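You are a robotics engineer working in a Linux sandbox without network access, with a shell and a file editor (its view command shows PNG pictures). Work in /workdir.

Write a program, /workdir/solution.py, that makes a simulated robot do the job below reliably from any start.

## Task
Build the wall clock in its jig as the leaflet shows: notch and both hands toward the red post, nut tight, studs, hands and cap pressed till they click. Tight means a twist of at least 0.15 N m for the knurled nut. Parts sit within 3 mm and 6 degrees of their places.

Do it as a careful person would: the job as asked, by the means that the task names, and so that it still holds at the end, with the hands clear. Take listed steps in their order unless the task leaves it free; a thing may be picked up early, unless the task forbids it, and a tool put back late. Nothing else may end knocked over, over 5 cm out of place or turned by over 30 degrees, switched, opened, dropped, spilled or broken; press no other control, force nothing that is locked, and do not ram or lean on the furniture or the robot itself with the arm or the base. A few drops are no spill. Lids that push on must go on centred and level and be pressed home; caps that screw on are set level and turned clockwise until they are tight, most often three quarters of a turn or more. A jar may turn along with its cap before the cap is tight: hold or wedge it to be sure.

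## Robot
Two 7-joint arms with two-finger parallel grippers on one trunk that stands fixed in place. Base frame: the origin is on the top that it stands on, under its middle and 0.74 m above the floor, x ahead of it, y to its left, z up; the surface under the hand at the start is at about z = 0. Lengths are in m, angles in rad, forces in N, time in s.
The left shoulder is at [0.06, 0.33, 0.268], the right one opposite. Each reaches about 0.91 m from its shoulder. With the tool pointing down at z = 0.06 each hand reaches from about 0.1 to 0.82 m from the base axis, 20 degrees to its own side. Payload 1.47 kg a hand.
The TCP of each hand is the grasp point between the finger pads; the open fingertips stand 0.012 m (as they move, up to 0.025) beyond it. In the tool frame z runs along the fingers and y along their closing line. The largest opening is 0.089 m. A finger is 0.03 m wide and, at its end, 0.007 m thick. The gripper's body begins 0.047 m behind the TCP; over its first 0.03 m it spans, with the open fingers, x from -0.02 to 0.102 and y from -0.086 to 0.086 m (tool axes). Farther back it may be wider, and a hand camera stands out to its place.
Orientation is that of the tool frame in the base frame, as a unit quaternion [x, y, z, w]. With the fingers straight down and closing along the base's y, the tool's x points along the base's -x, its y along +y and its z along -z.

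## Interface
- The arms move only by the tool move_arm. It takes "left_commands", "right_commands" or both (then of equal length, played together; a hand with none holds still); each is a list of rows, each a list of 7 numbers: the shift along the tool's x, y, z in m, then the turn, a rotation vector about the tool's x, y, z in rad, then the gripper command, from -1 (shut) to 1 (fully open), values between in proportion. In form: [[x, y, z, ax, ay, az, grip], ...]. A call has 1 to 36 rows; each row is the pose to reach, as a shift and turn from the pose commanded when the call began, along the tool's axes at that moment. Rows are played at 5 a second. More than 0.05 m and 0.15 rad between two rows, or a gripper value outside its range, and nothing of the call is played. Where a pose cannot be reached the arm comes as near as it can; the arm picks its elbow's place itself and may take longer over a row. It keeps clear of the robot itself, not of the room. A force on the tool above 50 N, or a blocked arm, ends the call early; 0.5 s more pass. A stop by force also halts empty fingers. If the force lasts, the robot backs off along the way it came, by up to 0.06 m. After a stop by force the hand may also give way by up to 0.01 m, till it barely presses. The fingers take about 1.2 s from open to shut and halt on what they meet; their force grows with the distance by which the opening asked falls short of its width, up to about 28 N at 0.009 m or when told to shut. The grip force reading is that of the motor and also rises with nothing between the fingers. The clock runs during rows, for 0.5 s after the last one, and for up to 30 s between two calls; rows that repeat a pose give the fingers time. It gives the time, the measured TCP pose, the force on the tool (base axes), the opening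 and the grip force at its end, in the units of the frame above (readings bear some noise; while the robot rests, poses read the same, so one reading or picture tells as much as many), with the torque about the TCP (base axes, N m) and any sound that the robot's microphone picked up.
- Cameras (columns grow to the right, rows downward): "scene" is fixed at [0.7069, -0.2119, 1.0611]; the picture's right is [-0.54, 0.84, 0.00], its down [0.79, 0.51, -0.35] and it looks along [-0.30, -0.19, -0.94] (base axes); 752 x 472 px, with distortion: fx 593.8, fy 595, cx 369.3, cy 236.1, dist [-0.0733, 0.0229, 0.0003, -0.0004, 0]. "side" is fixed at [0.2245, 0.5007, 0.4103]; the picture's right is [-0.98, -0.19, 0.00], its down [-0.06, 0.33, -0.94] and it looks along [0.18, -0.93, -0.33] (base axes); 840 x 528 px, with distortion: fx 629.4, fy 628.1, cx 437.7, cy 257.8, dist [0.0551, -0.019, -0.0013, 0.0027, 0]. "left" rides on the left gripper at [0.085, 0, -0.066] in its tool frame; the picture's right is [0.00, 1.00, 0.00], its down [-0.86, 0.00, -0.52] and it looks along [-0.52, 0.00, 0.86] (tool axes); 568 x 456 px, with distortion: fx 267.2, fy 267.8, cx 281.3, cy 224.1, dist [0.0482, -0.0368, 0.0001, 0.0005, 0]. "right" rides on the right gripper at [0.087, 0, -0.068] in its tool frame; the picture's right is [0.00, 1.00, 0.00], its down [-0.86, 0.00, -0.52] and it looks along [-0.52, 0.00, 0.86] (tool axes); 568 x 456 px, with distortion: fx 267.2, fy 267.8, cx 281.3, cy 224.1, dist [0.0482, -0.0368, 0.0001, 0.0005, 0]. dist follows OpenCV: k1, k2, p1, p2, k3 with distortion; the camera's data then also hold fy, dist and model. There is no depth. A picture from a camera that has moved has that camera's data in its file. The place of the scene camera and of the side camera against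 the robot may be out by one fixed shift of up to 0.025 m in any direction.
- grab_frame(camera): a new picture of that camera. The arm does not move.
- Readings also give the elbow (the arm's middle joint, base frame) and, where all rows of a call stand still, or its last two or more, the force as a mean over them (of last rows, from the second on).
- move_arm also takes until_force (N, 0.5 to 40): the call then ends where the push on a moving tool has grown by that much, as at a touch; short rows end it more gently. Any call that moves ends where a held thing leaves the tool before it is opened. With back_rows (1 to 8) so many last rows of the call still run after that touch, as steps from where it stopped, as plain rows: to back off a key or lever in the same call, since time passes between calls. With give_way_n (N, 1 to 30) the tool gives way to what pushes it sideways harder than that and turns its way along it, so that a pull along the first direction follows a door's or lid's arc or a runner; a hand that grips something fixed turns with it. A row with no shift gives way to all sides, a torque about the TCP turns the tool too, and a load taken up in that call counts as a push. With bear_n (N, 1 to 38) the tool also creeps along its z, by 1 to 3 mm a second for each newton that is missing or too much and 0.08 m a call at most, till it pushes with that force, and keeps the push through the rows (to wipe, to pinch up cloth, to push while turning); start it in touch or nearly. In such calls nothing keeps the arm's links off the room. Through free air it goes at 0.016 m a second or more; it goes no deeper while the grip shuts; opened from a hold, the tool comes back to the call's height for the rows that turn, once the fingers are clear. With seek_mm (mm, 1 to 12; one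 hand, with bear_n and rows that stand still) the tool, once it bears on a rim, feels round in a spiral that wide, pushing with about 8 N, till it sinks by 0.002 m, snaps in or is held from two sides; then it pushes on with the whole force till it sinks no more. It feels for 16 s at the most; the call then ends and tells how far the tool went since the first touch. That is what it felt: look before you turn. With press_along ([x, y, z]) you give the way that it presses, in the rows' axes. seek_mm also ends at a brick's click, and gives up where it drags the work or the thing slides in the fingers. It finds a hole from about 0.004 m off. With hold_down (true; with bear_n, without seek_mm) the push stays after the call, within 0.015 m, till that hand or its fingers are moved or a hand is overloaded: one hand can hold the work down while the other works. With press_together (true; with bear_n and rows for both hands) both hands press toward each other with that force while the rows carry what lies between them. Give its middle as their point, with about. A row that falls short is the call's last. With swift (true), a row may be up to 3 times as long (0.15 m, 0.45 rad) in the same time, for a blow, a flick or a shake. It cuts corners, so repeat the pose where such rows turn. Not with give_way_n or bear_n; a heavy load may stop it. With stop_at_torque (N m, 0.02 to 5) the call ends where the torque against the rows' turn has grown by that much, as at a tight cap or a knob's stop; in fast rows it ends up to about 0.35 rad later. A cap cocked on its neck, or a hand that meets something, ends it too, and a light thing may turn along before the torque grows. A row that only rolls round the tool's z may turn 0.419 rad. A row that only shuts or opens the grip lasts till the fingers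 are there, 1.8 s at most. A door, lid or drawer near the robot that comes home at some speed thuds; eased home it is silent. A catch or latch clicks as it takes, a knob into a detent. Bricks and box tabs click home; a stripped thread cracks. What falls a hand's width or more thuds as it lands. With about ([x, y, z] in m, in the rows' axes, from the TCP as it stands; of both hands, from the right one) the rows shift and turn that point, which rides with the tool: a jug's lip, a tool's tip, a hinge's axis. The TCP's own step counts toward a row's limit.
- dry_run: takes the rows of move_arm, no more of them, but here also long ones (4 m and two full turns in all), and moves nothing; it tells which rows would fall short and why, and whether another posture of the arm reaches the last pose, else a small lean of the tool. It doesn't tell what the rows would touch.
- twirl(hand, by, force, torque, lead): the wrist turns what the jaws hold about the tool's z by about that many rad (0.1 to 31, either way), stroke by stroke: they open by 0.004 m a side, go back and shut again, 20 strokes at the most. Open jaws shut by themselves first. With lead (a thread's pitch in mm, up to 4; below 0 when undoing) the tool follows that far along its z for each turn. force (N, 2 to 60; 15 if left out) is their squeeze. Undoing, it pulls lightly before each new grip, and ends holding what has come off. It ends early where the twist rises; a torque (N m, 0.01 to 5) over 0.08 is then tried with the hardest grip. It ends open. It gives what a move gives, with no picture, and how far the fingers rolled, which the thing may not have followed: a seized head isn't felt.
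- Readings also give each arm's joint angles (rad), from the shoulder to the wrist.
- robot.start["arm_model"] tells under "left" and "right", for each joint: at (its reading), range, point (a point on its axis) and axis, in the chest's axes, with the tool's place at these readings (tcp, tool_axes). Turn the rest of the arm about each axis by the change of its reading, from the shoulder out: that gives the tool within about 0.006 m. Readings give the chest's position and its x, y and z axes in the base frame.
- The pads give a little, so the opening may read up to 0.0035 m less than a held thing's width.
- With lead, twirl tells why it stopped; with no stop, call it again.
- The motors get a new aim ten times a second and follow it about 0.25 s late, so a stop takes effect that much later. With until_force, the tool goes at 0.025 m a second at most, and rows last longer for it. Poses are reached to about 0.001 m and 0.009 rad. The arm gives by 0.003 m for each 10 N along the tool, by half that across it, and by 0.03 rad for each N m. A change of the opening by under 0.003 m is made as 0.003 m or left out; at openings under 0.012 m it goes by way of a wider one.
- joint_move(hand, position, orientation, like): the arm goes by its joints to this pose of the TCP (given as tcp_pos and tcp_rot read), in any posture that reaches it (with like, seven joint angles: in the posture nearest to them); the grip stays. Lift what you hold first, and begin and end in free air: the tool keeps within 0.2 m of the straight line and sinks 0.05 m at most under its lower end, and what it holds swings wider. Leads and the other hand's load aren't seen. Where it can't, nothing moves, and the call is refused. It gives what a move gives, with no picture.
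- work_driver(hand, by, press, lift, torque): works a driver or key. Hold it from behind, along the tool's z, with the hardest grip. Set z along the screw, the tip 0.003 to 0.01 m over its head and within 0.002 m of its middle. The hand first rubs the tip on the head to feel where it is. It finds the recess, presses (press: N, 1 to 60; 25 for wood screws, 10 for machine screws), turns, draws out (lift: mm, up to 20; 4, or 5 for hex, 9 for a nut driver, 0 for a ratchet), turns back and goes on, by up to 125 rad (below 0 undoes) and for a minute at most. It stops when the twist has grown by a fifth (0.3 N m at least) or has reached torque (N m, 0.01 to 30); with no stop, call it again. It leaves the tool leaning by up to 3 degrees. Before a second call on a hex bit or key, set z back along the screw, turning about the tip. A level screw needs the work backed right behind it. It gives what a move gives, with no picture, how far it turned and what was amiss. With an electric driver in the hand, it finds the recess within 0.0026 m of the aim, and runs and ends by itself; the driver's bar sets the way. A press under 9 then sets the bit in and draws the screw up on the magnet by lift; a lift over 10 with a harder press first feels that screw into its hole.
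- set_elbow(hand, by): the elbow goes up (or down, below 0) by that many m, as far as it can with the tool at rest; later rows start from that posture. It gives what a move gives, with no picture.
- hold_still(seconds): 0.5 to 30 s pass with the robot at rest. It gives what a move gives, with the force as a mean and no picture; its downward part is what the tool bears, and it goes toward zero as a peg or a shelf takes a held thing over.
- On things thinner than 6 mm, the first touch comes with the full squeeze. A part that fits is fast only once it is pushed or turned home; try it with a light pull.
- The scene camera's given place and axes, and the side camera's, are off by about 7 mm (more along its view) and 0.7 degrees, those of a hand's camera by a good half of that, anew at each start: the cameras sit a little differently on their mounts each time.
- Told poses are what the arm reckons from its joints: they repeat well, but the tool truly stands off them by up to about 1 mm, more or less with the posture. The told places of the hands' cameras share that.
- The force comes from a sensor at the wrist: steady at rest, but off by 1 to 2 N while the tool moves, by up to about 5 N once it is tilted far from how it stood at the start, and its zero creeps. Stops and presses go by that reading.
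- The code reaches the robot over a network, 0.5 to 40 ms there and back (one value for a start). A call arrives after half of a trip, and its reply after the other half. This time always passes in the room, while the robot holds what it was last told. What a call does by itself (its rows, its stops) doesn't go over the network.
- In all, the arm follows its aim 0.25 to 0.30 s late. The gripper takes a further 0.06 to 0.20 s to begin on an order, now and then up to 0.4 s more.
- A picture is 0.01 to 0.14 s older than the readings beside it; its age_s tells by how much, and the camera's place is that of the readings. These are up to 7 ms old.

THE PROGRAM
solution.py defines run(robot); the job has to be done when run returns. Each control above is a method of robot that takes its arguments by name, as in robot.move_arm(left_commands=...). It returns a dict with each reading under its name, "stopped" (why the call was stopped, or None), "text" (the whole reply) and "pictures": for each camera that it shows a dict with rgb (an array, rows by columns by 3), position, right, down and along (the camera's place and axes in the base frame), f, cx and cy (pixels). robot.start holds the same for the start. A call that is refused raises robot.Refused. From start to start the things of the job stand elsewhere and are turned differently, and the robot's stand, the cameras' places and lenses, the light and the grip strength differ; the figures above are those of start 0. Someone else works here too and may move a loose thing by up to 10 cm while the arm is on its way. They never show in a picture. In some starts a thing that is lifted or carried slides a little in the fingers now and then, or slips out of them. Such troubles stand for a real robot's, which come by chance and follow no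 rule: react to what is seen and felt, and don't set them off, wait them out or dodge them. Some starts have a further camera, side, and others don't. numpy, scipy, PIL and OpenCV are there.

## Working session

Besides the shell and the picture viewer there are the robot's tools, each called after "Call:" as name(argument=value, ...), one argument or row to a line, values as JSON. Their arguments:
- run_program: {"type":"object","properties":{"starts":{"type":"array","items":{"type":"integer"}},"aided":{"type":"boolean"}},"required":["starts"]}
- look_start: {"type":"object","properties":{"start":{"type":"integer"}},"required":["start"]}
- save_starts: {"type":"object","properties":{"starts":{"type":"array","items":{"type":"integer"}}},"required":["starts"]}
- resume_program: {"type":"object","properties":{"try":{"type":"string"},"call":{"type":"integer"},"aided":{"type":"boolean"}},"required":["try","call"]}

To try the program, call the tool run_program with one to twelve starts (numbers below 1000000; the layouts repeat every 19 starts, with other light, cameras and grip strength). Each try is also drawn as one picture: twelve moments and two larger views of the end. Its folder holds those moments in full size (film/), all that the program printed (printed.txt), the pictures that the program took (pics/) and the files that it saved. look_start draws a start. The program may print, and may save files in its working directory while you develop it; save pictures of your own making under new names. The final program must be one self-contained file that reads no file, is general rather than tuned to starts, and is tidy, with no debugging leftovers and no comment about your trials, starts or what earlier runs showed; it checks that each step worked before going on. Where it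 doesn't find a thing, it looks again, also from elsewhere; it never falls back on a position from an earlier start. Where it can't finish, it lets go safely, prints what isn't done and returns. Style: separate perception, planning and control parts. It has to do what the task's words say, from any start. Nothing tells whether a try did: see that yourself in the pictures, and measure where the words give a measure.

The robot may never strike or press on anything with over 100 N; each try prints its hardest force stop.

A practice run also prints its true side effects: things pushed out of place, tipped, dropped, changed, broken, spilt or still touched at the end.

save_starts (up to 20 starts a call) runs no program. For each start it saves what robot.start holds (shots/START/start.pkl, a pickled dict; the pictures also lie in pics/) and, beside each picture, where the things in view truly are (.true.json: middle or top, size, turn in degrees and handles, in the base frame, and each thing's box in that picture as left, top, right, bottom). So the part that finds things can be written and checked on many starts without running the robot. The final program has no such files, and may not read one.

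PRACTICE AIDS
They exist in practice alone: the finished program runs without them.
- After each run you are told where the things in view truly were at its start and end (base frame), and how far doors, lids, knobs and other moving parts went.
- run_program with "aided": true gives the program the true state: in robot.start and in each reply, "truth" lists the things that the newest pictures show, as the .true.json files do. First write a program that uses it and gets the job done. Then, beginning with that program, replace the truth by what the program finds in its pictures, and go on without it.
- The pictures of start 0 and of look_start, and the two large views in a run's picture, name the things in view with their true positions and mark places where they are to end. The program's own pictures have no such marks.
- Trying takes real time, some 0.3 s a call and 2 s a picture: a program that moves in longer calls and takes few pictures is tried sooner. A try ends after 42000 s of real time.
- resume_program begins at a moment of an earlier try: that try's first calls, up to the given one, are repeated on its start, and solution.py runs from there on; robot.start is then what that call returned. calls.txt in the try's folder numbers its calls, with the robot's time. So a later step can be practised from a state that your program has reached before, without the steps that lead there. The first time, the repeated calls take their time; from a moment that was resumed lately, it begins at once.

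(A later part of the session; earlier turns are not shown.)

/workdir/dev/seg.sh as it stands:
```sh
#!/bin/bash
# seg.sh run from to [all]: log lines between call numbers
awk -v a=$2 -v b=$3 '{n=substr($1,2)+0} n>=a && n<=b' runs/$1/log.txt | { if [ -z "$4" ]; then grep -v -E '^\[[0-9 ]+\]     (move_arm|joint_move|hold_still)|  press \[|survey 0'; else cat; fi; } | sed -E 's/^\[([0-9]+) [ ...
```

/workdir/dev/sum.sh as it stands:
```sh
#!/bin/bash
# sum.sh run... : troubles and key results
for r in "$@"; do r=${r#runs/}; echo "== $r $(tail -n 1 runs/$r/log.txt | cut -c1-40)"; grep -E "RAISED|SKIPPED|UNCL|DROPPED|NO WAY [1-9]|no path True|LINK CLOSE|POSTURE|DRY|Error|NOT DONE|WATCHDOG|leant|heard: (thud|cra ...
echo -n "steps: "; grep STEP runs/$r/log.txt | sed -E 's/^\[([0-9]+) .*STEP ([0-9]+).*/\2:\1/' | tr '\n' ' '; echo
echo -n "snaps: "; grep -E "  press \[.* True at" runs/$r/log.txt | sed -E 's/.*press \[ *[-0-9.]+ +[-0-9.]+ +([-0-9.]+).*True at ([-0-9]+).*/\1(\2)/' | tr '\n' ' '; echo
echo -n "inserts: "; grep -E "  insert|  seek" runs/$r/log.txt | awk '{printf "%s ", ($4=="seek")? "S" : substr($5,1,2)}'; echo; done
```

Call:
run_program(
  starts=[108,102,106],
  aided=true,
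)

```text
start 108: the program ran to its end; ended at 1422 s after 892 calls; force stops 0; side effects: none; picture: runs/045_start108/film.png
truly, at the start (base frame, m): steel hanger middle [0.147, 0.015, 0.023], turned 129.0 degrees; rubber washer middle [0.289, 0.13, 0.024], turned -141.0 degrees; poured clock face middle [0.47, 0.443, 0.043], turned -129.0 degrees; brass washer middle [0.249, 0.097, 0.023], turned -141.0 degrees; knurled nut middle [0.4, 0.213, 0.015], turned 147.0 degrees; hour stud middle [0.297, 0.402, 0.006], turned 173.0 degrees; hour stud middle [0.261, 0.304, 0.006], turned 56.0 degrees; hour stud middle [0.375, 0.125, 0.008], turned -119.0 degrees; hour stud middle [0.106, -0.12, 0.006], turned -22.0 degrees; short hour hand middle [0.305, 0.069, 0.026], turned 129.0 degrees; long minute hand middle [0.211, -0.006, 0.026], turned 129.0 degrees; white cap middle [0.414, 0.256, 0.016], turned -124.0 degrees; drying stand middle [0.47, 0.443, 0.02], turned -129.0 degrees; clock movement middle [0.357, 0.251, 0.075], turned -135.0 degrees; leaflet middle [0.549, 0.028, 0.133], turned -132.0 degrees; white tip cap middle [0.664, 0.59, 0.025], turned -135.0 degrees
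truly, at the end (base frame, m): steel hanger middle [0.371, 0.237, 0.062], turned -135.0 degrees; rubber washer middle [0.356, 0.251, 0.064], turned -105.0 degrees; poured clock face middle [0.356, 0.252, 0.068], turned -135.0 degrees; brass washer middle [0.357, 0.251, 0.072], turned -103.0 degrees; knurled nut middle [0.356, 0.251, 0.078], turned 98.0 degrees; hour stud middle [0.3, 0.196, 0.074], turned 54.0 degrees; hour stud middle [0.3, 0.309, 0.074], turned 44.0 degrees; hour stud middle [0.413, 0.308, 0.074], turned 61.0 degrees; hour stud middle [0.413, 0.195, 0.074], turned 31.0 degrees; short hour hand middle [0.368, 0.24, 0.089], turned -134.0 degrees; long minute hand middle [0.375, 0.232, 0.096], turned -135.0 degrees; white cap middle [0.356, 0.251, 0.106], turned -124.0 degrees; clock movement middle [0.356, 0.251, 0.075], turned -135.0 degrees; drying stand middle [0.47, 0.443, 0.02], turned -129.0 degrees; parts board middle [0.215, 0.063, 0.011], turned -141.0 degrees; leaflet middle [0.549, 0.028, 0.133], turned -132.0 degrees

start 102: the program ran to its end; ended at 1362 s after 895 calls; force stops 0; side effects: none; picture: runs/045_start102/film.png
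truly, at the start (base frame, m): steel hanger middle [0.205, 0.104, 0.023], turned 134.0 degrees; rubber washer middle [0.336, 0.232, 0.024], turned -136.0 degrees; poured clock face middle [0.505, 0.537, 0.043], turned -166.0 degrees; brass washer middle [0.298, 0.195, 0.023], turned -136.0 degrees; knurled nut middle [0.26, -0.014, 0.005], turned -105.0 degrees; hour stud middle [0.131, 0.217, 0.006], turned 160.0 degrees; hour stud middle [0.372, 0.307, 0.016], turned -104.0 degrees; hour stud middle [0.072, 0.043, 0.006], turned -67.0 degrees; hour stud middle [0.069, 0.088, 0.006], turned -66.0 degrees; short hour hand middle [0.357, 0.173, 0.026], turned 134.0 degrees; long minute hand middle [0.271, 0.089, 0.026], turned 134.0 degrees; white cap middle [0.28, 0.349, 0.006], turned -16.0 degrees; clock movement middle [0.428, 0.322, 0.075], turned -135.0 degrees; drying stand middle [0.505, 0.537, 0.02], turned -166.0 degrees; parts board middle [0.268, 0.158, 0.011], turned -136.0 degrees; leaflet middle [0.613, 0.092, 0.133], turned -142.0 degrees
truly, at the end (base frame, m): steel hanger middle [0.442, 0.307, 0.062], turned -136.0 degrees; rubber washer middle [0.427, 0.322, 0.064], turned -115.0 degrees; poured clock face middle [0.427, 0.322, 0.068], turned -134.0 degrees; brass washer middle [0.428, 0.322, 0.072], turned -107.0 degrees; knurled nut middle [0.427, 0.322, 0.078], turned -79.0 degrees; hour stud middle [0.484, 0.266, 0.074], turned 69.0 degrees; hour stud middle [0.483, 0.379, 0.074], turned 72.0 degrees; hour stud middle [0.371, 0.265, 0.074], turned 104.0 degrees; hour stud middle [0.37, 0.378, 0.074], turned 66.0 degrees; short hour hand middle [0.357, 0.173, 0.026], turned 134.0 degrees; long minute hand middle [0.446, 0.303, 0.096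], turned -135.0 degrees; white cap middle [0.427, 0.322, 0.106], turned -121.0 degrees; clock movement middle [0.427, 0.322, 0.075], turned -135.0 degrees; parts board middle [0.268, 0.158, 0.011], turned -136.0 degrees; drying stand middle [0.505, 0.537, 0.02], turned -166.0 degrees; leaflet middle [0.613, 0.092, 0.133], turned -142.0 degrees
SKIPPED the hour hand the hand met something on its way to a part

start 106: the program ran to its end; ended at 2133 s after 1450 calls; force stops 0; side effects: none; picture: runs/045_start106/film.png
truly, at the start (base frame, m): steel hanger middle [0.139, 0.2, 0.023], turned 131.0 degrees; rubber washer middle [0.278, 0.319, 0.024], turned -139.0 degrees; poured clock face middle [0.587, 0.592, 0.043], turned -113.0 degrees; brass washer middle [0.239, 0.285, 0.023], turned -139.0 degrees; knurled nut middle [0.566, 0.334, 0.005], turned -67.0 degrees; hour stud middle [0.036, 0.135, 0.006], turned -98.0 degrees; hour stud middle [0.32, 0.063, 0.006], turned 173.0 degrees; hour stud middle [0.482, 0.204, 0.006], turned -30.0 degrees; hour stud middle [0.384, 0.212, 0.006], turned 172.0 degrees; short hour hand middle [0.295, 0.259, 0.026], turned 131.0 degrees; long minute hand middle [0.204, 0.18, 0.026], turned 131.0 degrees; white cap middle [0.288, 0.479, 0.006], turned 161.0 degrees; leaflet middle [0.574, 0.118, 0.133], turned -136.0 degrees; clock movement middle [0.428, 0.393, 0.075], turned -135.0 degrees; parts board middle [0.206, 0.25, 0.011], turned -139.0 degrees
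truly, at the end (base frame, m): steel hanger middle [0.442, 0.377, 0.062], turned -136.0 degrees; rubber washer middle [0.427, 0.393, 0.064], turned -15.0 degrees; poured clock face middle [0.427, 0.393, 0.068], turned -135.0 degrees; brass washer middle [0.431, 0.577, 0.009], turned 142.0 degrees; knurled nut middle [0.427, 0.392, 0.076], turned -92.0 degrees; hour stud middle [0.484, 0.337, 0.074], turned 65.0 degrees; hour stud middle [0.371, 0.337, 0.074], turned 99.0 degrees; hour stud middle [0.484, 0.45, 0.074], turned 82.0 degrees; hour stud middle [0.371, 0.45, 0.074], turned 97.0 degrees; short hour hand middle [0.439, 0.381, 0.089], turned -136.0 degrees; long minute hand middle [0.446, 0.374, 0.096], turned -134.0 degrees; white cap middle [0.427, 0.392, 0.106], turned 146.0 degrees; clock movement middle [0.427, 0.392, 0.075], turned -135.0 degrees; drying stand middle [0.587, 0.592, 0.02], turned -113.0 degrees; leaflet middle [0.574, 0.118, 0.133], turned -136.0 degrees; parts board middle [0.206, 0.25, 0.011], turned -139.0 degrees
SKIPPED the brass washer a brass washer was not found
```

```bash
cd /workdir; ls runs | tail -15; bash dev/sum.sh 045_start102 045_start106 045_start108
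```

```text
043_start54
043_start55
044_start102
044_start105
044_start106
044_start107
044_start108
044_start109
044_start113
044_start190
044_start191
044_start99
045_start102
045_start106
045_start108
== 045_start102 [894 1362 1792] END
23 POSTURE differs 0.253 [ 0.478 0.005 -0.227 2.077 -0.134 0.976 1.023]
320 NO WAY 36 0
323 NO WAY 18 0
569 NO WAY 9 0
600 POSTURE differs 0.252 [ 0.599 0.044 0.422 2.435 -1.178 -0.244 -1.648]
766 RAISED the hand met something on its way to a part
773 RAISED the hand met something on its way to a part
780 RAISED the hand met something on its way to a part
787 RAISED the hand met something on its way to a part
794 RAISED the hand met something on its way to a part
795 SKIPPED the hour hand
steps: 0:0 1:54 2:93 3:99 4:128 5:168 6:235 7:263 8:293 9:320 10:435 11:520 12:694 13:758 14:795 15:831 
snaps: 29.4(6) 32.9(-7) 19.4(11) 38.1(6) 14.1(-5) 20.2(-1) 
inserts: ha ru S cl cl cl cl cl cl cl br nu st S st S st S st S st S st S st S mi S ca S 
== 045_start106 [1449 2133 2566] END
189 RAISED the brass washer turned in the fingers
190 NO WAY 1 0
190 RAISED the arm found no way to a place to set its load down
281 NO WAY 13 0
285 NO WAY 6 0
371 RAISED a brass washer was not found
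372 NO WAY 1 0
372 RAISED the arm found no way to a place to set its load down
434 RAISED the brass washer slipped out of the fingers
434 DROPPED brass washer at [-208.47 122.54 154.69]
436 move_arm p [363.6 629.6 175.5] F [-0.6 -0.4 0. ] w 29.9 heard: thud
653 NO WAY 8 8
655 POSTURE differs 0.267 [ 2.093 -0.852 -1.084 2.367 1.244 1.609 -1.103]
672 RAISED the arm found no way to the brass washer
768 NO WAY 14 0
771 NO WAY 6 0
846 RAISED a brass washer was not found
847 SKIPPED the brass washer
steps: 0:0 1:47 2:53 3:59 4:96 5:134 6:165 7:847 8:883 9:912 10:1036 11:1127 12:1216 13:1317 14:1354 15:1403 
snaps: 28.6(8) 40.3(8) 41.(4) 31.3(-8) 13.4(-2) 24.2(2) 12.6(0) 
inserts: ha ru cl nu st S st S st S st S st S st S st S ho mi ca 
== 045_start108 [891 1422 1846] END
steps: 0:0 1:45 2:211 3:217 4:246 5:280 6:360 7:391 8:421 9:448 10:537 11:618 12:701 13:768 14:809 15:847 
snaps: 33.5(10) 24.5(12) 35.6(9) 38.9(-3) 19.5(0) 22.5(0) 11.3(0) 
inserts: ha ru cl cl cl cl cl cl cl br S nu st S st S st S st S st S st S st S ho mi ca 
```

```bash
cd /workdir; W=220 bash dev/seg.sh 045_start102 756 782 all; echo; W=220 bash dev/seg.sh 045_start106 165 200 all
```

```text
756 move_arm p [413.4 362.2 120.4] F [0. 0.6 0.5] w 88.8 
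757 hold_still {'seconds': 0.5} p [413.5 362.2 120. ] F [-0.1 0.3 0.2] w 88.8 
758 TRUTH hour stud tool [-0.1 -1.1 -0.1] jig [ 0.9 0.6 -0. ] yaw 21 tilt 0 0 [0.066, 0.082]
758 STEP 13 the hour hand
759 move_arm p [413.5 362.3 119.9] F [0.1 0.3 0.4] w 25.9 
760 joint_move p [413.6 362.3 160.6] F [-0.6 0.4 0.3] w 25.9 
761 joint_move p [403.9 220.1 142.7] F [0.2 0.6 0.4] w 25.9 
762 joint_move p [403.8 218.9 104. ] F [-0.5 0.6 0.7] w 25.9 
764 hold_still {'seconds': 0.5} p [403.9 219. 104. ] F [-0.4 0.6 0.6] w 25.9 
766 move_arm {'until_force': 6} p [394. 208.8 95.7] OFF [-35.54 -0.67 -22.62] 0.007 F [-0.9 -0.1 2.6] w 25.9 stopped in row 1 (left hand): touch
766 RAISED the hand met something on its way to a part
766 TROUBLE the hour hand the hand met something on its way to a part 
767 move_arm p [394. 210.1 154.3] F [ 0. 0.8 -0.2] w 25.9 
768 move_arm p [394.4 209.8 154.2] F [-0.1 0.5 0.4] w 25.9 
769 joint_move p [403.9 220.1 102.8] F [-0.6 0.6 0.2] w 25.9 
771 hold_still {'seconds': 0.5} p [403.8 219.9 103.2] F [-0.4 0.6 0.6] w 25.9 
773 move_arm {'until_force': 6} p [393.4 208.3 96. ] OFF [-34.76 -0.61 -22.92] 0.008 F [-0.7 -0.3 3.1] w 25.9 stopped in row 1 (left hand): touch
773 RAISED the hand met something on its way to a part
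773 TROUBLE the hour hand the hand met something on its way to a part 
774 move_arm p [393.1 209.9 154.2] OFF [-0.91 1.35 0.98] 0.002 F [-0.4 0.3 0.5] w 25.9 
775 move_arm p [393.3 209.7 153.8] F [-0.1 0.3 0.5] w 25.9 
776 joint_move p [403.5 219.6 103. ] F [-0.7 0.5 0.2] w 25.9 
778 hold_still {'seconds': 0.5} p [403.6 219. 103.3] F [-0.3 0.5 0.6] w 25.9 
780 move_arm {'until_force': 6} p [393.6 208.3 95.9] OFF [-34.91 -0.75 -22.82] 0.007 F [-0.2 0.5 2.1] w 25.9 stopped in row 1 (left hand): touch
780 RAISED the hand met something on its way to a part
780 TROUBLE the hour hand the hand met something on its way to a part 
781 move_arm p [392.9 209.3 154.1] OFF [-0.2 1.2 1.08] 0.009 F [-0.4 0.5 0.3] w 25.9 
782 move_arm p [393. 209.3 153.8] F [-0.5 0.5 0.6] w 25.9 

165 dial [-1.32 0.86 72.41] [ 0.060 -0.020 -0.153] 0.883
165 TRUTH poured clock face tool [1. 0.3 0.5] jig [ 0.1 -1.1 -0.4] yaw 0 tilt 0 0 [0.065, 0.072]
165 STEP 6 the brass washer
166 move_arm p [439.9 424.1 211.5] F [-0.2 -0.4 0.1] w 32.0 
167 joint_move p [554.6 431.9 275.4] F [-0.4 -0.7 -0.3] w 32.0 
168 joint_move p [525.3 236.9 213.9] F [-0.5 -0.4 0.6] w 32.0 
169 joint_move p [271.1 248. 99. ] F [-0.4 -0.3 0. ] w 32.0 
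171 hold_still {'seconds': 0.5} p [271.5 247.9 99.2] F [-0.3 -0.4 0.1] w 32.0 
173 move_arm {'until_force': 6} p [238.7 285.6 69.3] F [-0.2 -0.6 0.2] w 32.0 
174 hold_still {'seconds': 0.5} p [238.9 285.5 69.4] F [-0.2 -0.5 0.2] w 32.0 
175 part brass washer [0.15 0.57 0.92] -1.936e-13 0.831 lean 0.0 cost 5.743e-09 0.026
175 TRUTH brass washer tool [-0.4 -0.8 0.9] jig [ 0.4 -0.8 -0.9] yaw 0 tilt 0 0 [0.022, 0.024]
176 move_arm p [238.9 285.5 59.1] F [-0.1 -0.5 0. ] w 32.0 
177 move_arm p [239.8 286. 59.1] F [-0.4 -0.2 0. ] w 32.0 
178 move_arm p [239.4 285.7 59.2] F [-0.1 -0.3 0.3] w 32.0 
179 move_arm {'until_force': 4} p [239.3 285.9 44.2] F [-0.2 -0.4 0.3] w 32.0 
179 take: touched False short 0.12
180 move_arm p [239.2 285.9 44.2] F [-0.2 -0.4 0.3] w 20.2 
181 hold_still {'seconds': 0.5} p [239.3 285.9 44.2] F [-0.1 -0.4 0.3] w 20.2 
181 held [-0.03 -0.09 21.28] 20.2
182 move_arm p [239. 285.7 79.8] F [-0.2 -0.3 -0.2] w 20.2 
183 move_arm p [239.1 284.8 95.4] F [-0.1 -0.1 -0.1] w 20.2 
184 joint_move p [469.8 259.6 175.3] F [-0.1 -0.5 0.2] w 20.2 
185 refused Refused: it found no way there; nothing moved
186 joint_move p [523.8 324.6 215.7] F [ 0.1 -0.7 0.3] w 20.2 
187 joint_move p [520.7 396.3 214.3] F [-0.3 -0.5 0. ] w 20.2 
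188 joint_move p [428.6 393.3 148. ] F [-0.2 -0.2 -0.2] w 18.4 
189 hold_still {'seconds': 1.5} p [428.9 393.6 148.1] F [-0.2 -0.2 -0.2] w 18.4 
189 RAISED the brass washer turned in the fingers
189 TROUBLE the brass washer the brass washer turned in the fingers 
190 move_arm p [428.4 393.5 155.3] F [ 0. -0.4 -0.1] w 18.4 
190 NO WAY 1 0
190 RAISED the arm found no way to a place to set its load down
191 hold_still {'seconds': 0.5} p [428.6 393.5 155.2] F [-0.1 -0.3 -0.2] w 18.4 
193 joint_move p [277.8 133.9 216. ] F [-0.1 -0.3 0.3] w 18.4 
194 hold_still {'seconds': 0.5} p [277.5 133.8 215.9] F [ 0. -0.3 0.2] w 18.4 
195 survey 0.286 0.713 0.286
196 joint_move p [416. 408.5 216.3] F [-0.3 -0.5 0.2] w 18.4 
197 joint_move p [486.1 545. 215.8] F [ 0. -0.1 0.3] w 18.4 
198 hold_still {'seconds': 0.5} p [486.1 544.8 215.7] F [ 0. -0.2 0.3] w 18.4 
199 survey 0.289 0.423 0.576
200 joint_move p [377.4 628.9 216.3] F [-0.1 -0.3 -0.2] w 18.4 
```

```bash
cd /workdir; cat src/40_control.py; sed -n 1,135p src/34_grasps.py
```

```text
# ======================================================================================================================
# Control
# ======================================================================================================================

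class Arm:
    """Moves one arm and keeps its latest readings."""

    HARDEST_PRESS = 45

    def __init__(self, robot, side):
        self.robot, self.side = robot, side
        self.reply = robot.start
        self.kinematics = Kinematics(robot.start, side)
        self.planner = Planner(self.kinematics)
        self.aim = self.pose
        self.grip = self.grip_for(self.opening)
        self.snaps = 0  # how many have been heard
        self.lost_load = False

    @property
    def pose(self):
        return make_pose(self.reading("tcp_pos"), Rotation.from_quat(self.reading("tcp_rot")).as_matrix())

    @property
    def posture(self):
        return self.reading("joint angles")

    @property
    def opening(self):
        return float(self.reading("gripper_width"))

    @property
    def asked_opening(self):
        return (self.grip + 1) / 2 * FULL_OPENING

    @property
    def wrench(self):
        return np.r_[self.reading("wrist_force"), self.reading("wrist_torque")]

    def reading(self, name):
        return np.array(self.reply[f"{self.side}_{name}"], float)

    @staticmethod
    def grip_for(opening):
        return float(np.clip(2 * opening / FULL_OPENING - 1, -1, 1))

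    def call(self, control, aim, **arguments):
        """Runs a control and keeps track of the commanded pose, from which the next rows count."""
        _LOG['calls'] += 1  #DBG
        self.reply = getattr(self.robot, control)(**arguments)
        _LOG['t'] = self.reply['t']  #DBG
        self.snaps += "snap" in str(self.reply.get("heard"))
        self.lost_load |= "left the tool" in str(self.reply["stopped"])
        miss = np.eye(4) if aim is None else inverse(aim) @ self.pose
        off_course = np.linalg.norm(miss[:3, 3]) > 0.0016 or np.linalg.norm(turn_of(miss)) > 0.02
        self.aim = self.pose if aim is None or off_course else aim
        log('   ', control, {k: v for k, v in arguments.items() if 'commands' not in k and k not in ('position', 'orientation', 'like', 'hand')} or '', 'p', mm(self.pose[:3, 3]), 'OFF %s %.3f' % (mm(miss[:3, 3]), np.linalg.norm(turn_of(miss))) if off_course else '', 'F', self.wrench[:3], 'w', mm(self.opening), ' | '.join(l for l in self.reply['text'].split('\n') if not l.startswith(('t:', 'left_', 'right_', 'chest')) and 'joints allow' not in l))  #DBG
        if 'hook' in _LOG: _LOG['hook'](self)  #DBG
        return self.reply

    def rows(self, poses):
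        steps = inverse(self.aim) @ np.array(poses)
        return {f"{self.side}_commands": [[*map(float, step[:3, 3]), *map(float, turn_of(step)), self.grip] for step in steps]}

    def play(self, poses, **options):
        """Passes the poses, one a row."""
        return self.call("move_arm", poses[-1], **self.rows(poses), **options)

    def can_pass(self, poses):
        """Whether the robot itself expects to get through these poses from where it stands."""
        _LOG['calls'] += 1  #DBG
        text = self.robot.dry_run(**self.rows(poses))["text"]
        if "would fall short" in text: log('DRY', text[text.find('would fall'):][:200])  #DBG
        return "would fall short" not in text

    def line(self, target, stride=0.03, swing=0.12, about=(0, 0, 0)):
        """Poses that lead from the commanded pose to the target while the tool's point `about` goes straight."""
        start, end = self.aim @ make_pose(about), target @ make_pose(about)
        step = inverse(start) @ end
        shift, turn = step[:3, 3], turn_of(step)
        count = int(np.ceil(max(np.linalg.norm(shift) / stride, np.linalg.norm(turn) / swing, 1)))
        count = max(min(count, 34), int(np.linalg.norm(shift) / 0.04) + 1, int(np.linalg.norm(turn) / 0.13) + 1)
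        return [start @ make_pose(shift * share, turn * share) @ make_pose(-np.array(about))
                for share in np.arange(1, count + 1) / count]

    def move(self, target, stride=0.03, swing=0.12, about=(0, 0, 0), rest=0, **options):
        """Goes straight to the target pose and tells whether it got there."""
        poses = self.line(target, stride, swing, about)
        reply = self.play(poses + poses[-1:] * rest, **options)
        return not reply["stopped"] and np.linalg.norm(self.pose[:3, 3] - target[:3, 3]) < 0.003

    def shift(self, shift, **options):
        return self.move(shifted(self.aim, shift), **options)

    def settle(self, target, away, tolerance=0.00025, about=(0, 0, 0)):
        """Comes up to the target from `away` again and again until the tool's point `about` lands squarely on it."""
        axis, wanted = unit(away), place(target, about)
        aim = target
        for attempt in range(8):
            self.play(self.line(shifted(aim, away)) + [aim, aim])
            miss = place(self.pose, about) - wanted
            across = miss - axis * (miss @ axis)
            if np.linalg.norm(across) < tolerance * (1 + attempt / 6) or self.lost_load:
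                break
            aim = shifted(aim, -across * (0.8 if np.linalg.norm(across) > 0.0006 else 0.35))

    def touch(self, shift, force=3.0, stride=0.001):
        """Feels along the shift and tells whether it met something."""
        target = shifted(self.aim, shift)
        start = self.aim
        touched = bool(self.play(self.line(target, stride), until_force=force)["stopped"])
        if touched:
            way = unit(shift)
            self.aim = shifted(start, way * ((self.pose[:3, 3] - start[:3, 3]) @ way))
        return touched

    def press(self, unloaded, depth, off_centre=0.0):
        """Bears down from a touch, step by step and without sideways load, until something snaps; then eases off.

        With `off_centre` the push is shared between the open fingers so that it acts that far along the tool's y."""
        start, snaps, load = self.aim, self.snaps, np.zeros(6)
        compliance = self.kinematics.compliance(self.posture)
        lever, hinge = start[:3, :3] @ (0, off_centre, fingertip(self.opening)), start[:3, 0]
        for _ in range(20):
            push = min(4.0, self.HARDEST_PRESS + 1 - load[2]) * Z - load[:3] * (0.7, 0.7, 0)
            imbalance = (load[3:] - np.cross(lever, load[:3])) @ hinge if off_centre else 0.0
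            give = compliance @ np.r_[push, np.cross(lever, push) - imbalance * hinge]
            aim = shifted(turned(self.aim, self.aim[:3, 3], -give[3:]), -give[:3])
            reply = self.play([aim] * 3)
            load = self.wrench - unloaded
            log('  press', load, mm(self.pose[:3, 3] - start[:3, 3]), self.snaps > snaps, 'at', mm((load[3:] - np.cross(lever, load[:3])) @ hinge / max(load[2], 1)), 'turn', np.degrees(turn_of(inverse(start) @ self.pose)).round(2))  #DBG
            if reply["stopped"]:
                break
            self.aim = aim
            if self.snaps > snaps or load[2] > self.HARDEST_PRESS or start[2, 3] - self.pose[2, 3] > depth:
                break
        self.move(start, stride=0.005, swing=0.01)

    def seek(self):
        """Lets the tool feel round for a hole on whose rim its load stands."""
        self.play([self.aim] * 3, bear_n=5, seek_mm=3, press_along=[*map(float, -self.aim[2, :3])])
        self.aim = self.pose

    def set_opening(self, opening):
        self.grip = self.grip_for(opening)
        self.play([self.aim])

    def wait(self, seconds=0.6):
        self.call("hold_still", self.aim, seconds=seconds)

    def follow(self, route, target):
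        """Passes the postures of a route by joint moves and ends at the target pose; a refused leg is halved."""
        stops = []
        for first, last in zip(route, route[1:]):
            ends = self.kinematics.forward(np.linspace(first, last, 5))[:, :3, 3]
            length = np.linalg.norm(np.diff(ends, axis=0), axis=1).sum()
            sag = min(ends[0, 2], ends[-1, 2]) - ends[:, 2].min()
            count = int(max(length / 0.4, np.abs(last - first)[:6].max() / 1.3, min(sag / 0.02, 2))) + 1
            stops += list(np.linspace(first, last, count + 1)[1:])
        for _ in range(len(stops) + 30):
            pose = self.kinematics.forward(stops[0])[0] if len(stops) > 1 else target
            try:
                self.call("joint_move", pose, hand=self.side, position=[*map(float, pose[:3, 3])],
                          orientation=[*map(float, Rotation.from_matrix(pose[:3, :3]).as_quat())],
                          like=[*map(float, stops[0])])
            except self.robot.Refused:
                log('refused', traceback.format_exc(0), self.posture, stops[0])  #DBG
                if np.abs(stops[0] - self.posture).max() < 0.15:
                    return False
                stops.insert(0, (stops[0] + self.posture) / 2)
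                continue
            stray = np.abs(self.posture - stops.pop(0)).max()
            if stray > 0.25: log('POSTURE differs', stray, self.posture)  #DBG
            if self.reply["stopped"] or (stops and stray > 0.6):
                return False
            if not stops:
                return True
        return False

    def picture(self, camera=None):
        camera = camera or self.side
        _LOG['calls'] += 1  #DBG
        self.grabbed = self.robot.grab_frame(camera=camera)  #DBG
        return self.grabbed["pictures"][camera]  #DBG
        return self.robot.grab_frame(camera=camera)["pictures"][camera]


# ----------------------------------------------------------------------------------------------------------------------
# Grasps
# ----------------------------------------------------------------------------------------------------------------------

TIP = fingertip(0.015)
ALL_ROUND = np.arange(12) * np.pi / 6
PAD_END = TIP - 0.002
STUD_OFFSET = -0.0115  # a stud is held at the pads' edge, so that its pin stands clear of the fingers


@dataclass
class Grasp:
    tool: np.ndarray
    width: float  # of the part between the pads
    gap: float = 0.011  # by how much more the jaws are open before they shut
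    cost: float = 0.0
    spare: float = 0.001  # the fingertips feel for what the part lies on and stay this far off it; None if they don't
    from_above: bool = False  # whether the hand comes straight down rather than along its fingers

    @property
    def way(self):
        return -Z if self.from_above else self.tool[:3, 2]

    def back(self, distance):
        return shifted(self.tool, -distance * self.way)

    def chain(self):
        """Above the part, and at the part with enough lift for the clearance from its support not to count."""
        return [self.back(0.025), shifted(self.tool, 0.0025 * Z)]

    def likeness(self, other):
        """1 if the fingers stand as in the other grasp; near 0 if they are elsewhere or turned by half a radian."""
        step = inverse(self.tool) @ other.tool
        return np.exp((abs(step[1, 1]) + step[2, 2] - 2) / 0.04 - (np.linalg.norm(step[:3, 3]) / 0.02) ** 2)

    def following(self, old, new):
        """The grasp after its part has turned out to lie at the new pose rather than the old one."""
        tool = turned(self.tool, old[:3, 3], turn_of(new @ inverse(old)) * Z)
        return replace(self, tool=shifted(tool, (new - old)[:3, 3] * (1, 1, 0)))


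def fingers_at(point, yaw, lean=0.0, offset=0.0):
    """The tool pose that has a point between the fingertips, `offset` from their middle toward the camera."""
    return hand_down(point, yaw, lean) @ make_pose((-offset, 0, -TIP))


def lowest_corner(tool):
    return place(tool, [(-FINGER_HALF_WIDTH, 0, TIP), (FINGER_HALF_WIDTH, 0, TIP)])[:, 2].min()


def squared(held):
    """The pose of a part in the tool frame once the pads have centred it and turned its flanks to themselves."""
    axis = held[:3, 2]
    if abs(axis[1]) > 0.7:
        return held
    return shifted(turned(held, held[:3, 3], np.cross(axis, unit(axis * (1, 0, 1)))), -held[1, 3] * Y)


def distinct(grasps, count, step):
    """The best grasps that differ by about this step in how the hand is turned."""
    chosen = {}
    for grasp in sorted(grasps, key=lambda grasp: grasp.cost):
        chosen.setdefault(tuple(np.round(grasp.tool[:3, ::2] / step).flat), grasp)
    return list(chosen.values())[:count]


def part_grasps(part, pose, solids, awkward=False):
    """The grasps of a flat part, however it lies, that bring the pads far enough down its edges.

    The pads end short of the fingertips, so on a bare surface only the corners of far-leaning fingers get a hold.
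    For a part in an `awkward` place, more turns, offsets and openings of the hand are tried."""
    solids = [solid for solid in solids if solid.distance(pose[:3, 3]) < 0.2]
    if part is not HANGER:
        solids += part_solids(part, pose)[1:]
    slants = [(0.0, 0.0), (-0.2, -0.009), (0.2, 0.009), (-0.6, -0.013), (0.6, 0.013), (-1.15, -0.0214)]
    slants += [(0.0, -0.011), (0.0, 0.011), (-0.9, -0.0165)] * awkward
    turns = np.arange(24) * np.pi / 12 if awkward else ALL_ROUND
    if part is HANGER or (part.blade and not awkward):
        turns = ALL_ROUND[::6]
    tilted_washer = not part.blade and abs(pose[2, 2]) < 0.9999
    along = np.arctan2(pose[1, 2], pose[0, 2]) if tilted_washer else np.arctan2(-pose[0, 1], pose[1, 1])
    sinks = np.linspace(0, max(part.height / 2 - part.tips, 0.0025), 9)
    width, grasps = 2 * part.radius, []
    for gap in (0.012, 0.005)[:1 + awkward]:
        balls = np.r_[gripper_balls(width + gap), gripper_balls(width)[:56]]
        for (rank, x), turn, (lean, offset) in itertools.product(enumerate(part.grips), turns, slants):
            edge = place(pose, x * X + np.linspace(0, part.height, 21)[:, None] * Z)
            tool = fingers_at(edge[10], along + turn, lean, offset)
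            tool = shifted(tool, (edge[10, 2] - lowest_corner(tool)) * Z)
            centres = place(tool, balls[:, :3]) - np.r_[-0.02, -0.01, sinks][:, None, None] * Z
            free = int(np.cumprod((distance_to(solids, centres) - balls[:, 3]).min(1) > -0.0005).sum()) - 2
            if free <= 0:
                continue
            tool, grounded = shifted(tool, -sinks[free - 1] * Z), free < len(sinks)
            across, upward, ahead = place(inverse(tool), edge).T
            hold = part.height * np.mean((np.abs(across) < FINGER_HALF_WIDTH) & (ahead < PAD_END))
            if hold > 0.0006:
                cost = (2.2 * abs(lean) ** 0.5 + 1500 * max(0.0018 - hold, 0) + 0.5 * grounded + 0.2 * rank
                        + 30 * abs(offset) * (lean == 0) + 1.0 * (gap < 0.01)
                        + 2.0 * abs(np.sin(turn)) * bool(part.blade) + 3 * abs(upward[-1] - upward[0]) / part.height)
                grasps.append(Grasp(tool, width, gap, cost, 0.0 if grounded else None, True))
    return distinct(grasps, 70, 0.4) if awkward else distinct(grasps, 14, 0.1)


def mounting_grasps(item, level):
    """The grasps in which a loose part can be mounted; there are none if it lies the wrong way."""
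    foot = item.centre * (1, 1, 0) + (level + 0.001) * Z
    if item.body is STUD_BODY:
        along = np.arctan2(item.axis[1], item.axis[0])
        tools = [fingers_at(foot, along, 0, STUD_OFFSET)] if abs(item.axis[2]) < 0.15 else []
    else:
        tools = [fingers_at(foot + 0.001 * Z, yaw) for yaw in ALL_ROUND] if item.axis[2] > 0.98 else []
    return [Grasp(tool, item.body.width) for tool in tools]


def regrasp(body, pose):
    """A grasp in which a loose part could be mounted once it has been let go at this pose and has come to rest."""
    axis = pose[:3, 2] * (1, 1, 0) + 1e-6 * X if body is STUD_BODY else Z
    return mounting_grasps(Item(body, axis_pose(body, place(pose, body.middle), axis)), 0.004)[0]


def bites(item):
    """The ways for the jaws to shut on a loose part: yaws, turns away from them, line of touch, width and cost."""
    body, along = item.body, np.arctan2(item.axis[1], item.axis[0])
    flank = place(item.pose, np.linspace(0, body.height, 21)[:, None] * Z)
    if abs(item.axis[2]) > 0.97:
        yield [0.0], np.arange(48) * np.pi / 24, flank, body.width, np.zeros(48)
    else:
        turns = np.array([0, -0.2, 0.2, -0.4, 0.4] if body is STUD_BODY else [0.0])
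        yield [along, along + np.pi], turns, flank, body.width, 2 * np.abs(turns)
    if body is STUD_BODY and abs(item.axis[2]) < 0.15:
        ends = place(item.pose, (body.height - STUD_PIN) / 2 * Z) + np.linspace(-0.002, 0.002, 9)[:, None] * Z
        yield [along - np.pi / 2, along + np.pi / 2], np.zeros(1), ends, body.height + STUD_PIN, np.full(1, 0.8)
```

```bash
cd /workdir; cat dev/pk.py dev/mont.py; ls runs/045_start106/*.pkl | sed -n 25,50p | tr '\n' ' '; echo; ls runs/044_start106/pics/*.png | xargs -n1 basename | tr '\n' ' '
```

```text
import sys, pickle, cv2, numpy as np
# pk.py out cols scale [crop=x0,y0,x1,y1] files.pkl
a=sys.argv[1:]; out,cols,sc=a[0],int(a[1]),float(a[2]); a=a[3:]; crop=None
if a[0].startswith('crop='): crop=[int(x) for x in a[0][5:].split(',')]; a=a[1:]
ims=[]
for f in a:
    im=pickle.load(open(f,'rb'))['pic']['rgb'][:,:,::-1].copy() if f.endswith('pkl') else cv2.imread(f)
    if crop: im=im[crop[1]:crop[3],crop[0]:crop[2]]
    im=(255*(im/255.)**0.75).astype(np.uint8)
    im=cv2.resize(im,None,fx=sc,fy=sc,interpolation=cv2.INTER_CUBIC if sc>1 else cv2.INTER_AREA)
    cv2.putText(im,f.split('/')[-1][:-4],(2,12),0,0.45,(0,255,0),1); ims.append(im)
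h=max(i.shape[0] for i in ims); w=max(i.shape[1] for i in ims)
ims=[cv2.copyMakeBorder(i,0,h-i.shape[0],0,w-i.shape[1],cv2.BORDER_CONSTANT) for i in ims]
while len(ims)%cols: ims.append(np.zeros_like(ims[0]))
cv2.imwrite('/workdir/view/'+out+'.png',np.vstack([np.hstack(ims[i:i+cols]) for i in range(0,len(ims),cols)]))
import sys, cv2, numpy as np
# mont.py out cols scale files...
out,cols,sc=sys.argv[1],int(sys.argv[2]),float(sys.argv[3])
ims=[cv2.resize(cv2.imread(f),None,fx=sc,fy=sc,interpolation=cv2.INTER_CUBIC if sc>1 else cv2.INTER_AREA) for f in sys.argv[4:]]
h=max(i.shape[0] for i in ims); w=max(i.shape[1] for i in ims)
ims=[cv2.copyMakeBorder(i,0,h-i.shape[0],0,w-i.shape[1],cv2.BORDER_CONSTANT) for i in ims]
while len(ims)%cols: ims.append(np.zeros_like(ims[0]))
cv2.imwrite('/workdir/view/'+out+'.png',np.vstack([np.hstack(ims[i:i+cols]) for i in range(0,len(ims),cols)]))
runs/045_start106/0121_check_load.pkl runs/045_start106/0131_sight_shaft.pkl runs/045_start106/0134_sight_shaft.pkl runs/045_start106/0137_measure_face.pkl runs/045_start106/0140_measure_face.pkl runs/045_start106/0141_scene.pkl runs/045_start106/0153_heldface.pkl runs/045_start106/0162_check_face.pkl runs/045_start106/0165_check_face.pkl runs/045_start106/0172_approach.pkl runs/045_start106/0175_approach.pkl runs/045_start106/0192_survey.pkl runs/045_start106/0195_survey.pkl runs/045_start106/0199_survey.pkl runs/045_start106/0202_survey.pkl runs/045_start106/0205_survey.pkl runs/045_start106/0209_survey.pkl runs/045_start106/0212_survey.pkl runs/045_start106/0216_survey.pkl runs/045_start106/0220_survey.pkl runs/045_start106/0223_survey.pkl runs/045_start106/0226_enter_part.pkl runs/045_start106/0229_enter_part.pkl runs/045_start106/0232_enter_part.pkl runs/045_start106/0235_enter_part.pkl runs/045_start106/0238_enter_part.pkl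 
000_left.png 000_right.png 000_scene.png 000_side.png 007_left.png 011_left.png 015_left.png 018_left.png 022_left.png 027_left.png 032_left.png 038_left.png 043_left.png 047_left.png 053_left.png 058_left.png 062_left.png 065_left.png 069_left.png 072_left.png 080_left.png 083_left.png 084_scene.png 121_left.png 124_left.png 131_left.png 135_left.png 136_scene.png 152_left.png 162_left.png 165_left.png 169_left.png 172_left.png 173_scene.png 186_scene.png 201_left.png 204_left.png 212_left.png 215_left.png 239_left.png 242_left.png 246_left.png 250_left.png 255_left.png 258_left.png 291_left.png 294_left.png 297_left.png 300_left.png 307_left.png 312_left.png 318_left.png 321_left.png 342_left.png 346_left.png 351_left.png 354_left.png 367_left.png 378_left.png 399_left.png 402_left.png 405_left.png 431_left.png 434_left.png 439_left.png 442_left.png 458_left.png 473_left.png 494_left.png 520_left.png 523_left.png 528_left.png 531_left.png 545_left.png 560_left.png 581_left.png 605_left.png 608_left.png 613_left.png 616_left.png 633_left.png 636_left.png 641_left.png 644_left.png 656_left.png 670_left.png 693_left.png 696_left.png 710_left.png 713_left.png 715_left.png 718_left.png 721_left.png 724_left.png 727_left.png 729_left.png 732_left.png 735_left.png 738_left.png 741_left.png 744_left.png 747_left.png 749_left.png 753_left.png 758_left.png 762_left.png 765_left.png 768_left.png 772_left.png 774_left.png 779_left.png 783_left.png 787_left.png 791_left.png 795_left.png 799_left.png 803_left.png 807_left.png 810_left.png 814_left.png 817_left.png 823_left.png 826_left.png 846_left.png 849_left.png 852_left.png 870_left.png 873_left.png 879_left.png 882_left.png 903_left.png 915_left.png 918_left.png 921_left.png 924_left.png 929_left.png 932_left.png 967_left.png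 970_left.png 
```

```bash
cd /workdir; P=runs/044_start106/pics; python3 dev/pk.py a 4 1.2 crop=150,110,420,350 runs/045_start106/0192_survey.pkl $P/083_left.png $P/121_left.png $P/124_left.png $P/152_left.png $P/162_left.png $P/165_left.png $P/903_left.png $P/915_left.png $P/918_left.png $P/921_left.png $P/924_left.png; sed -n 75,125p runs/044_start106/calls.txt | tr '\n' ';'
```

```text
75 117.0 s move_arm;76 117.8 s move_arm;77 120.5 s joint_move;78 120.5 s dry_run;79 121.5 s hold_still;80 122.7 s move_arm;81 123.8 s move_arm;82 125.0 s move_arm;83 129.5 s move_arm;84 131.3 s move_arm;85 132.5 s move_arm;86 133.7 s move_arm;87 135.6 s move_arm;88 136.8 s move_arm;89 138.0 s move_arm;90 139.1 s move_arm;91 143.8 s move_arm;92 144.9 s move_arm;93 146.0 s move_arm;94 147.2 s move_arm;95 148.3 s move_arm;96 150.3 s joint_move;97 152.0 s joint_move;98 152.9 s joint_move;99 153.9 s hold_still;100 153.9 s grab_frame;101 156.0 s joint_move;102 157.0 s hold_still;103 157.0 s grab_frame;104 161.8 s move_arm;105 164.2 s joint_move;106 166.3 s joint_move;107 166.3 s dry_run;108 167.3 s hold_still;109 167.3 s grab_frame;110 170.4 s move_arm;111 171.4 s hold_still;112 171.4 s grab_frame;113 171.4 s grab_frame;114 172.7 s move_arm;115 174.8 s move_arm;116 176.0 s move_arm;117 177.0 s hold_still;118 178.2 s move_arm;119 178.9 s move_arm;120 180.5 s joint_move;121 181.6 s joint_move;122 182.7 s joint_move;123 184.8 s joint_move;124 184.8 s dry_run;125 185.8 s hold_still;
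```

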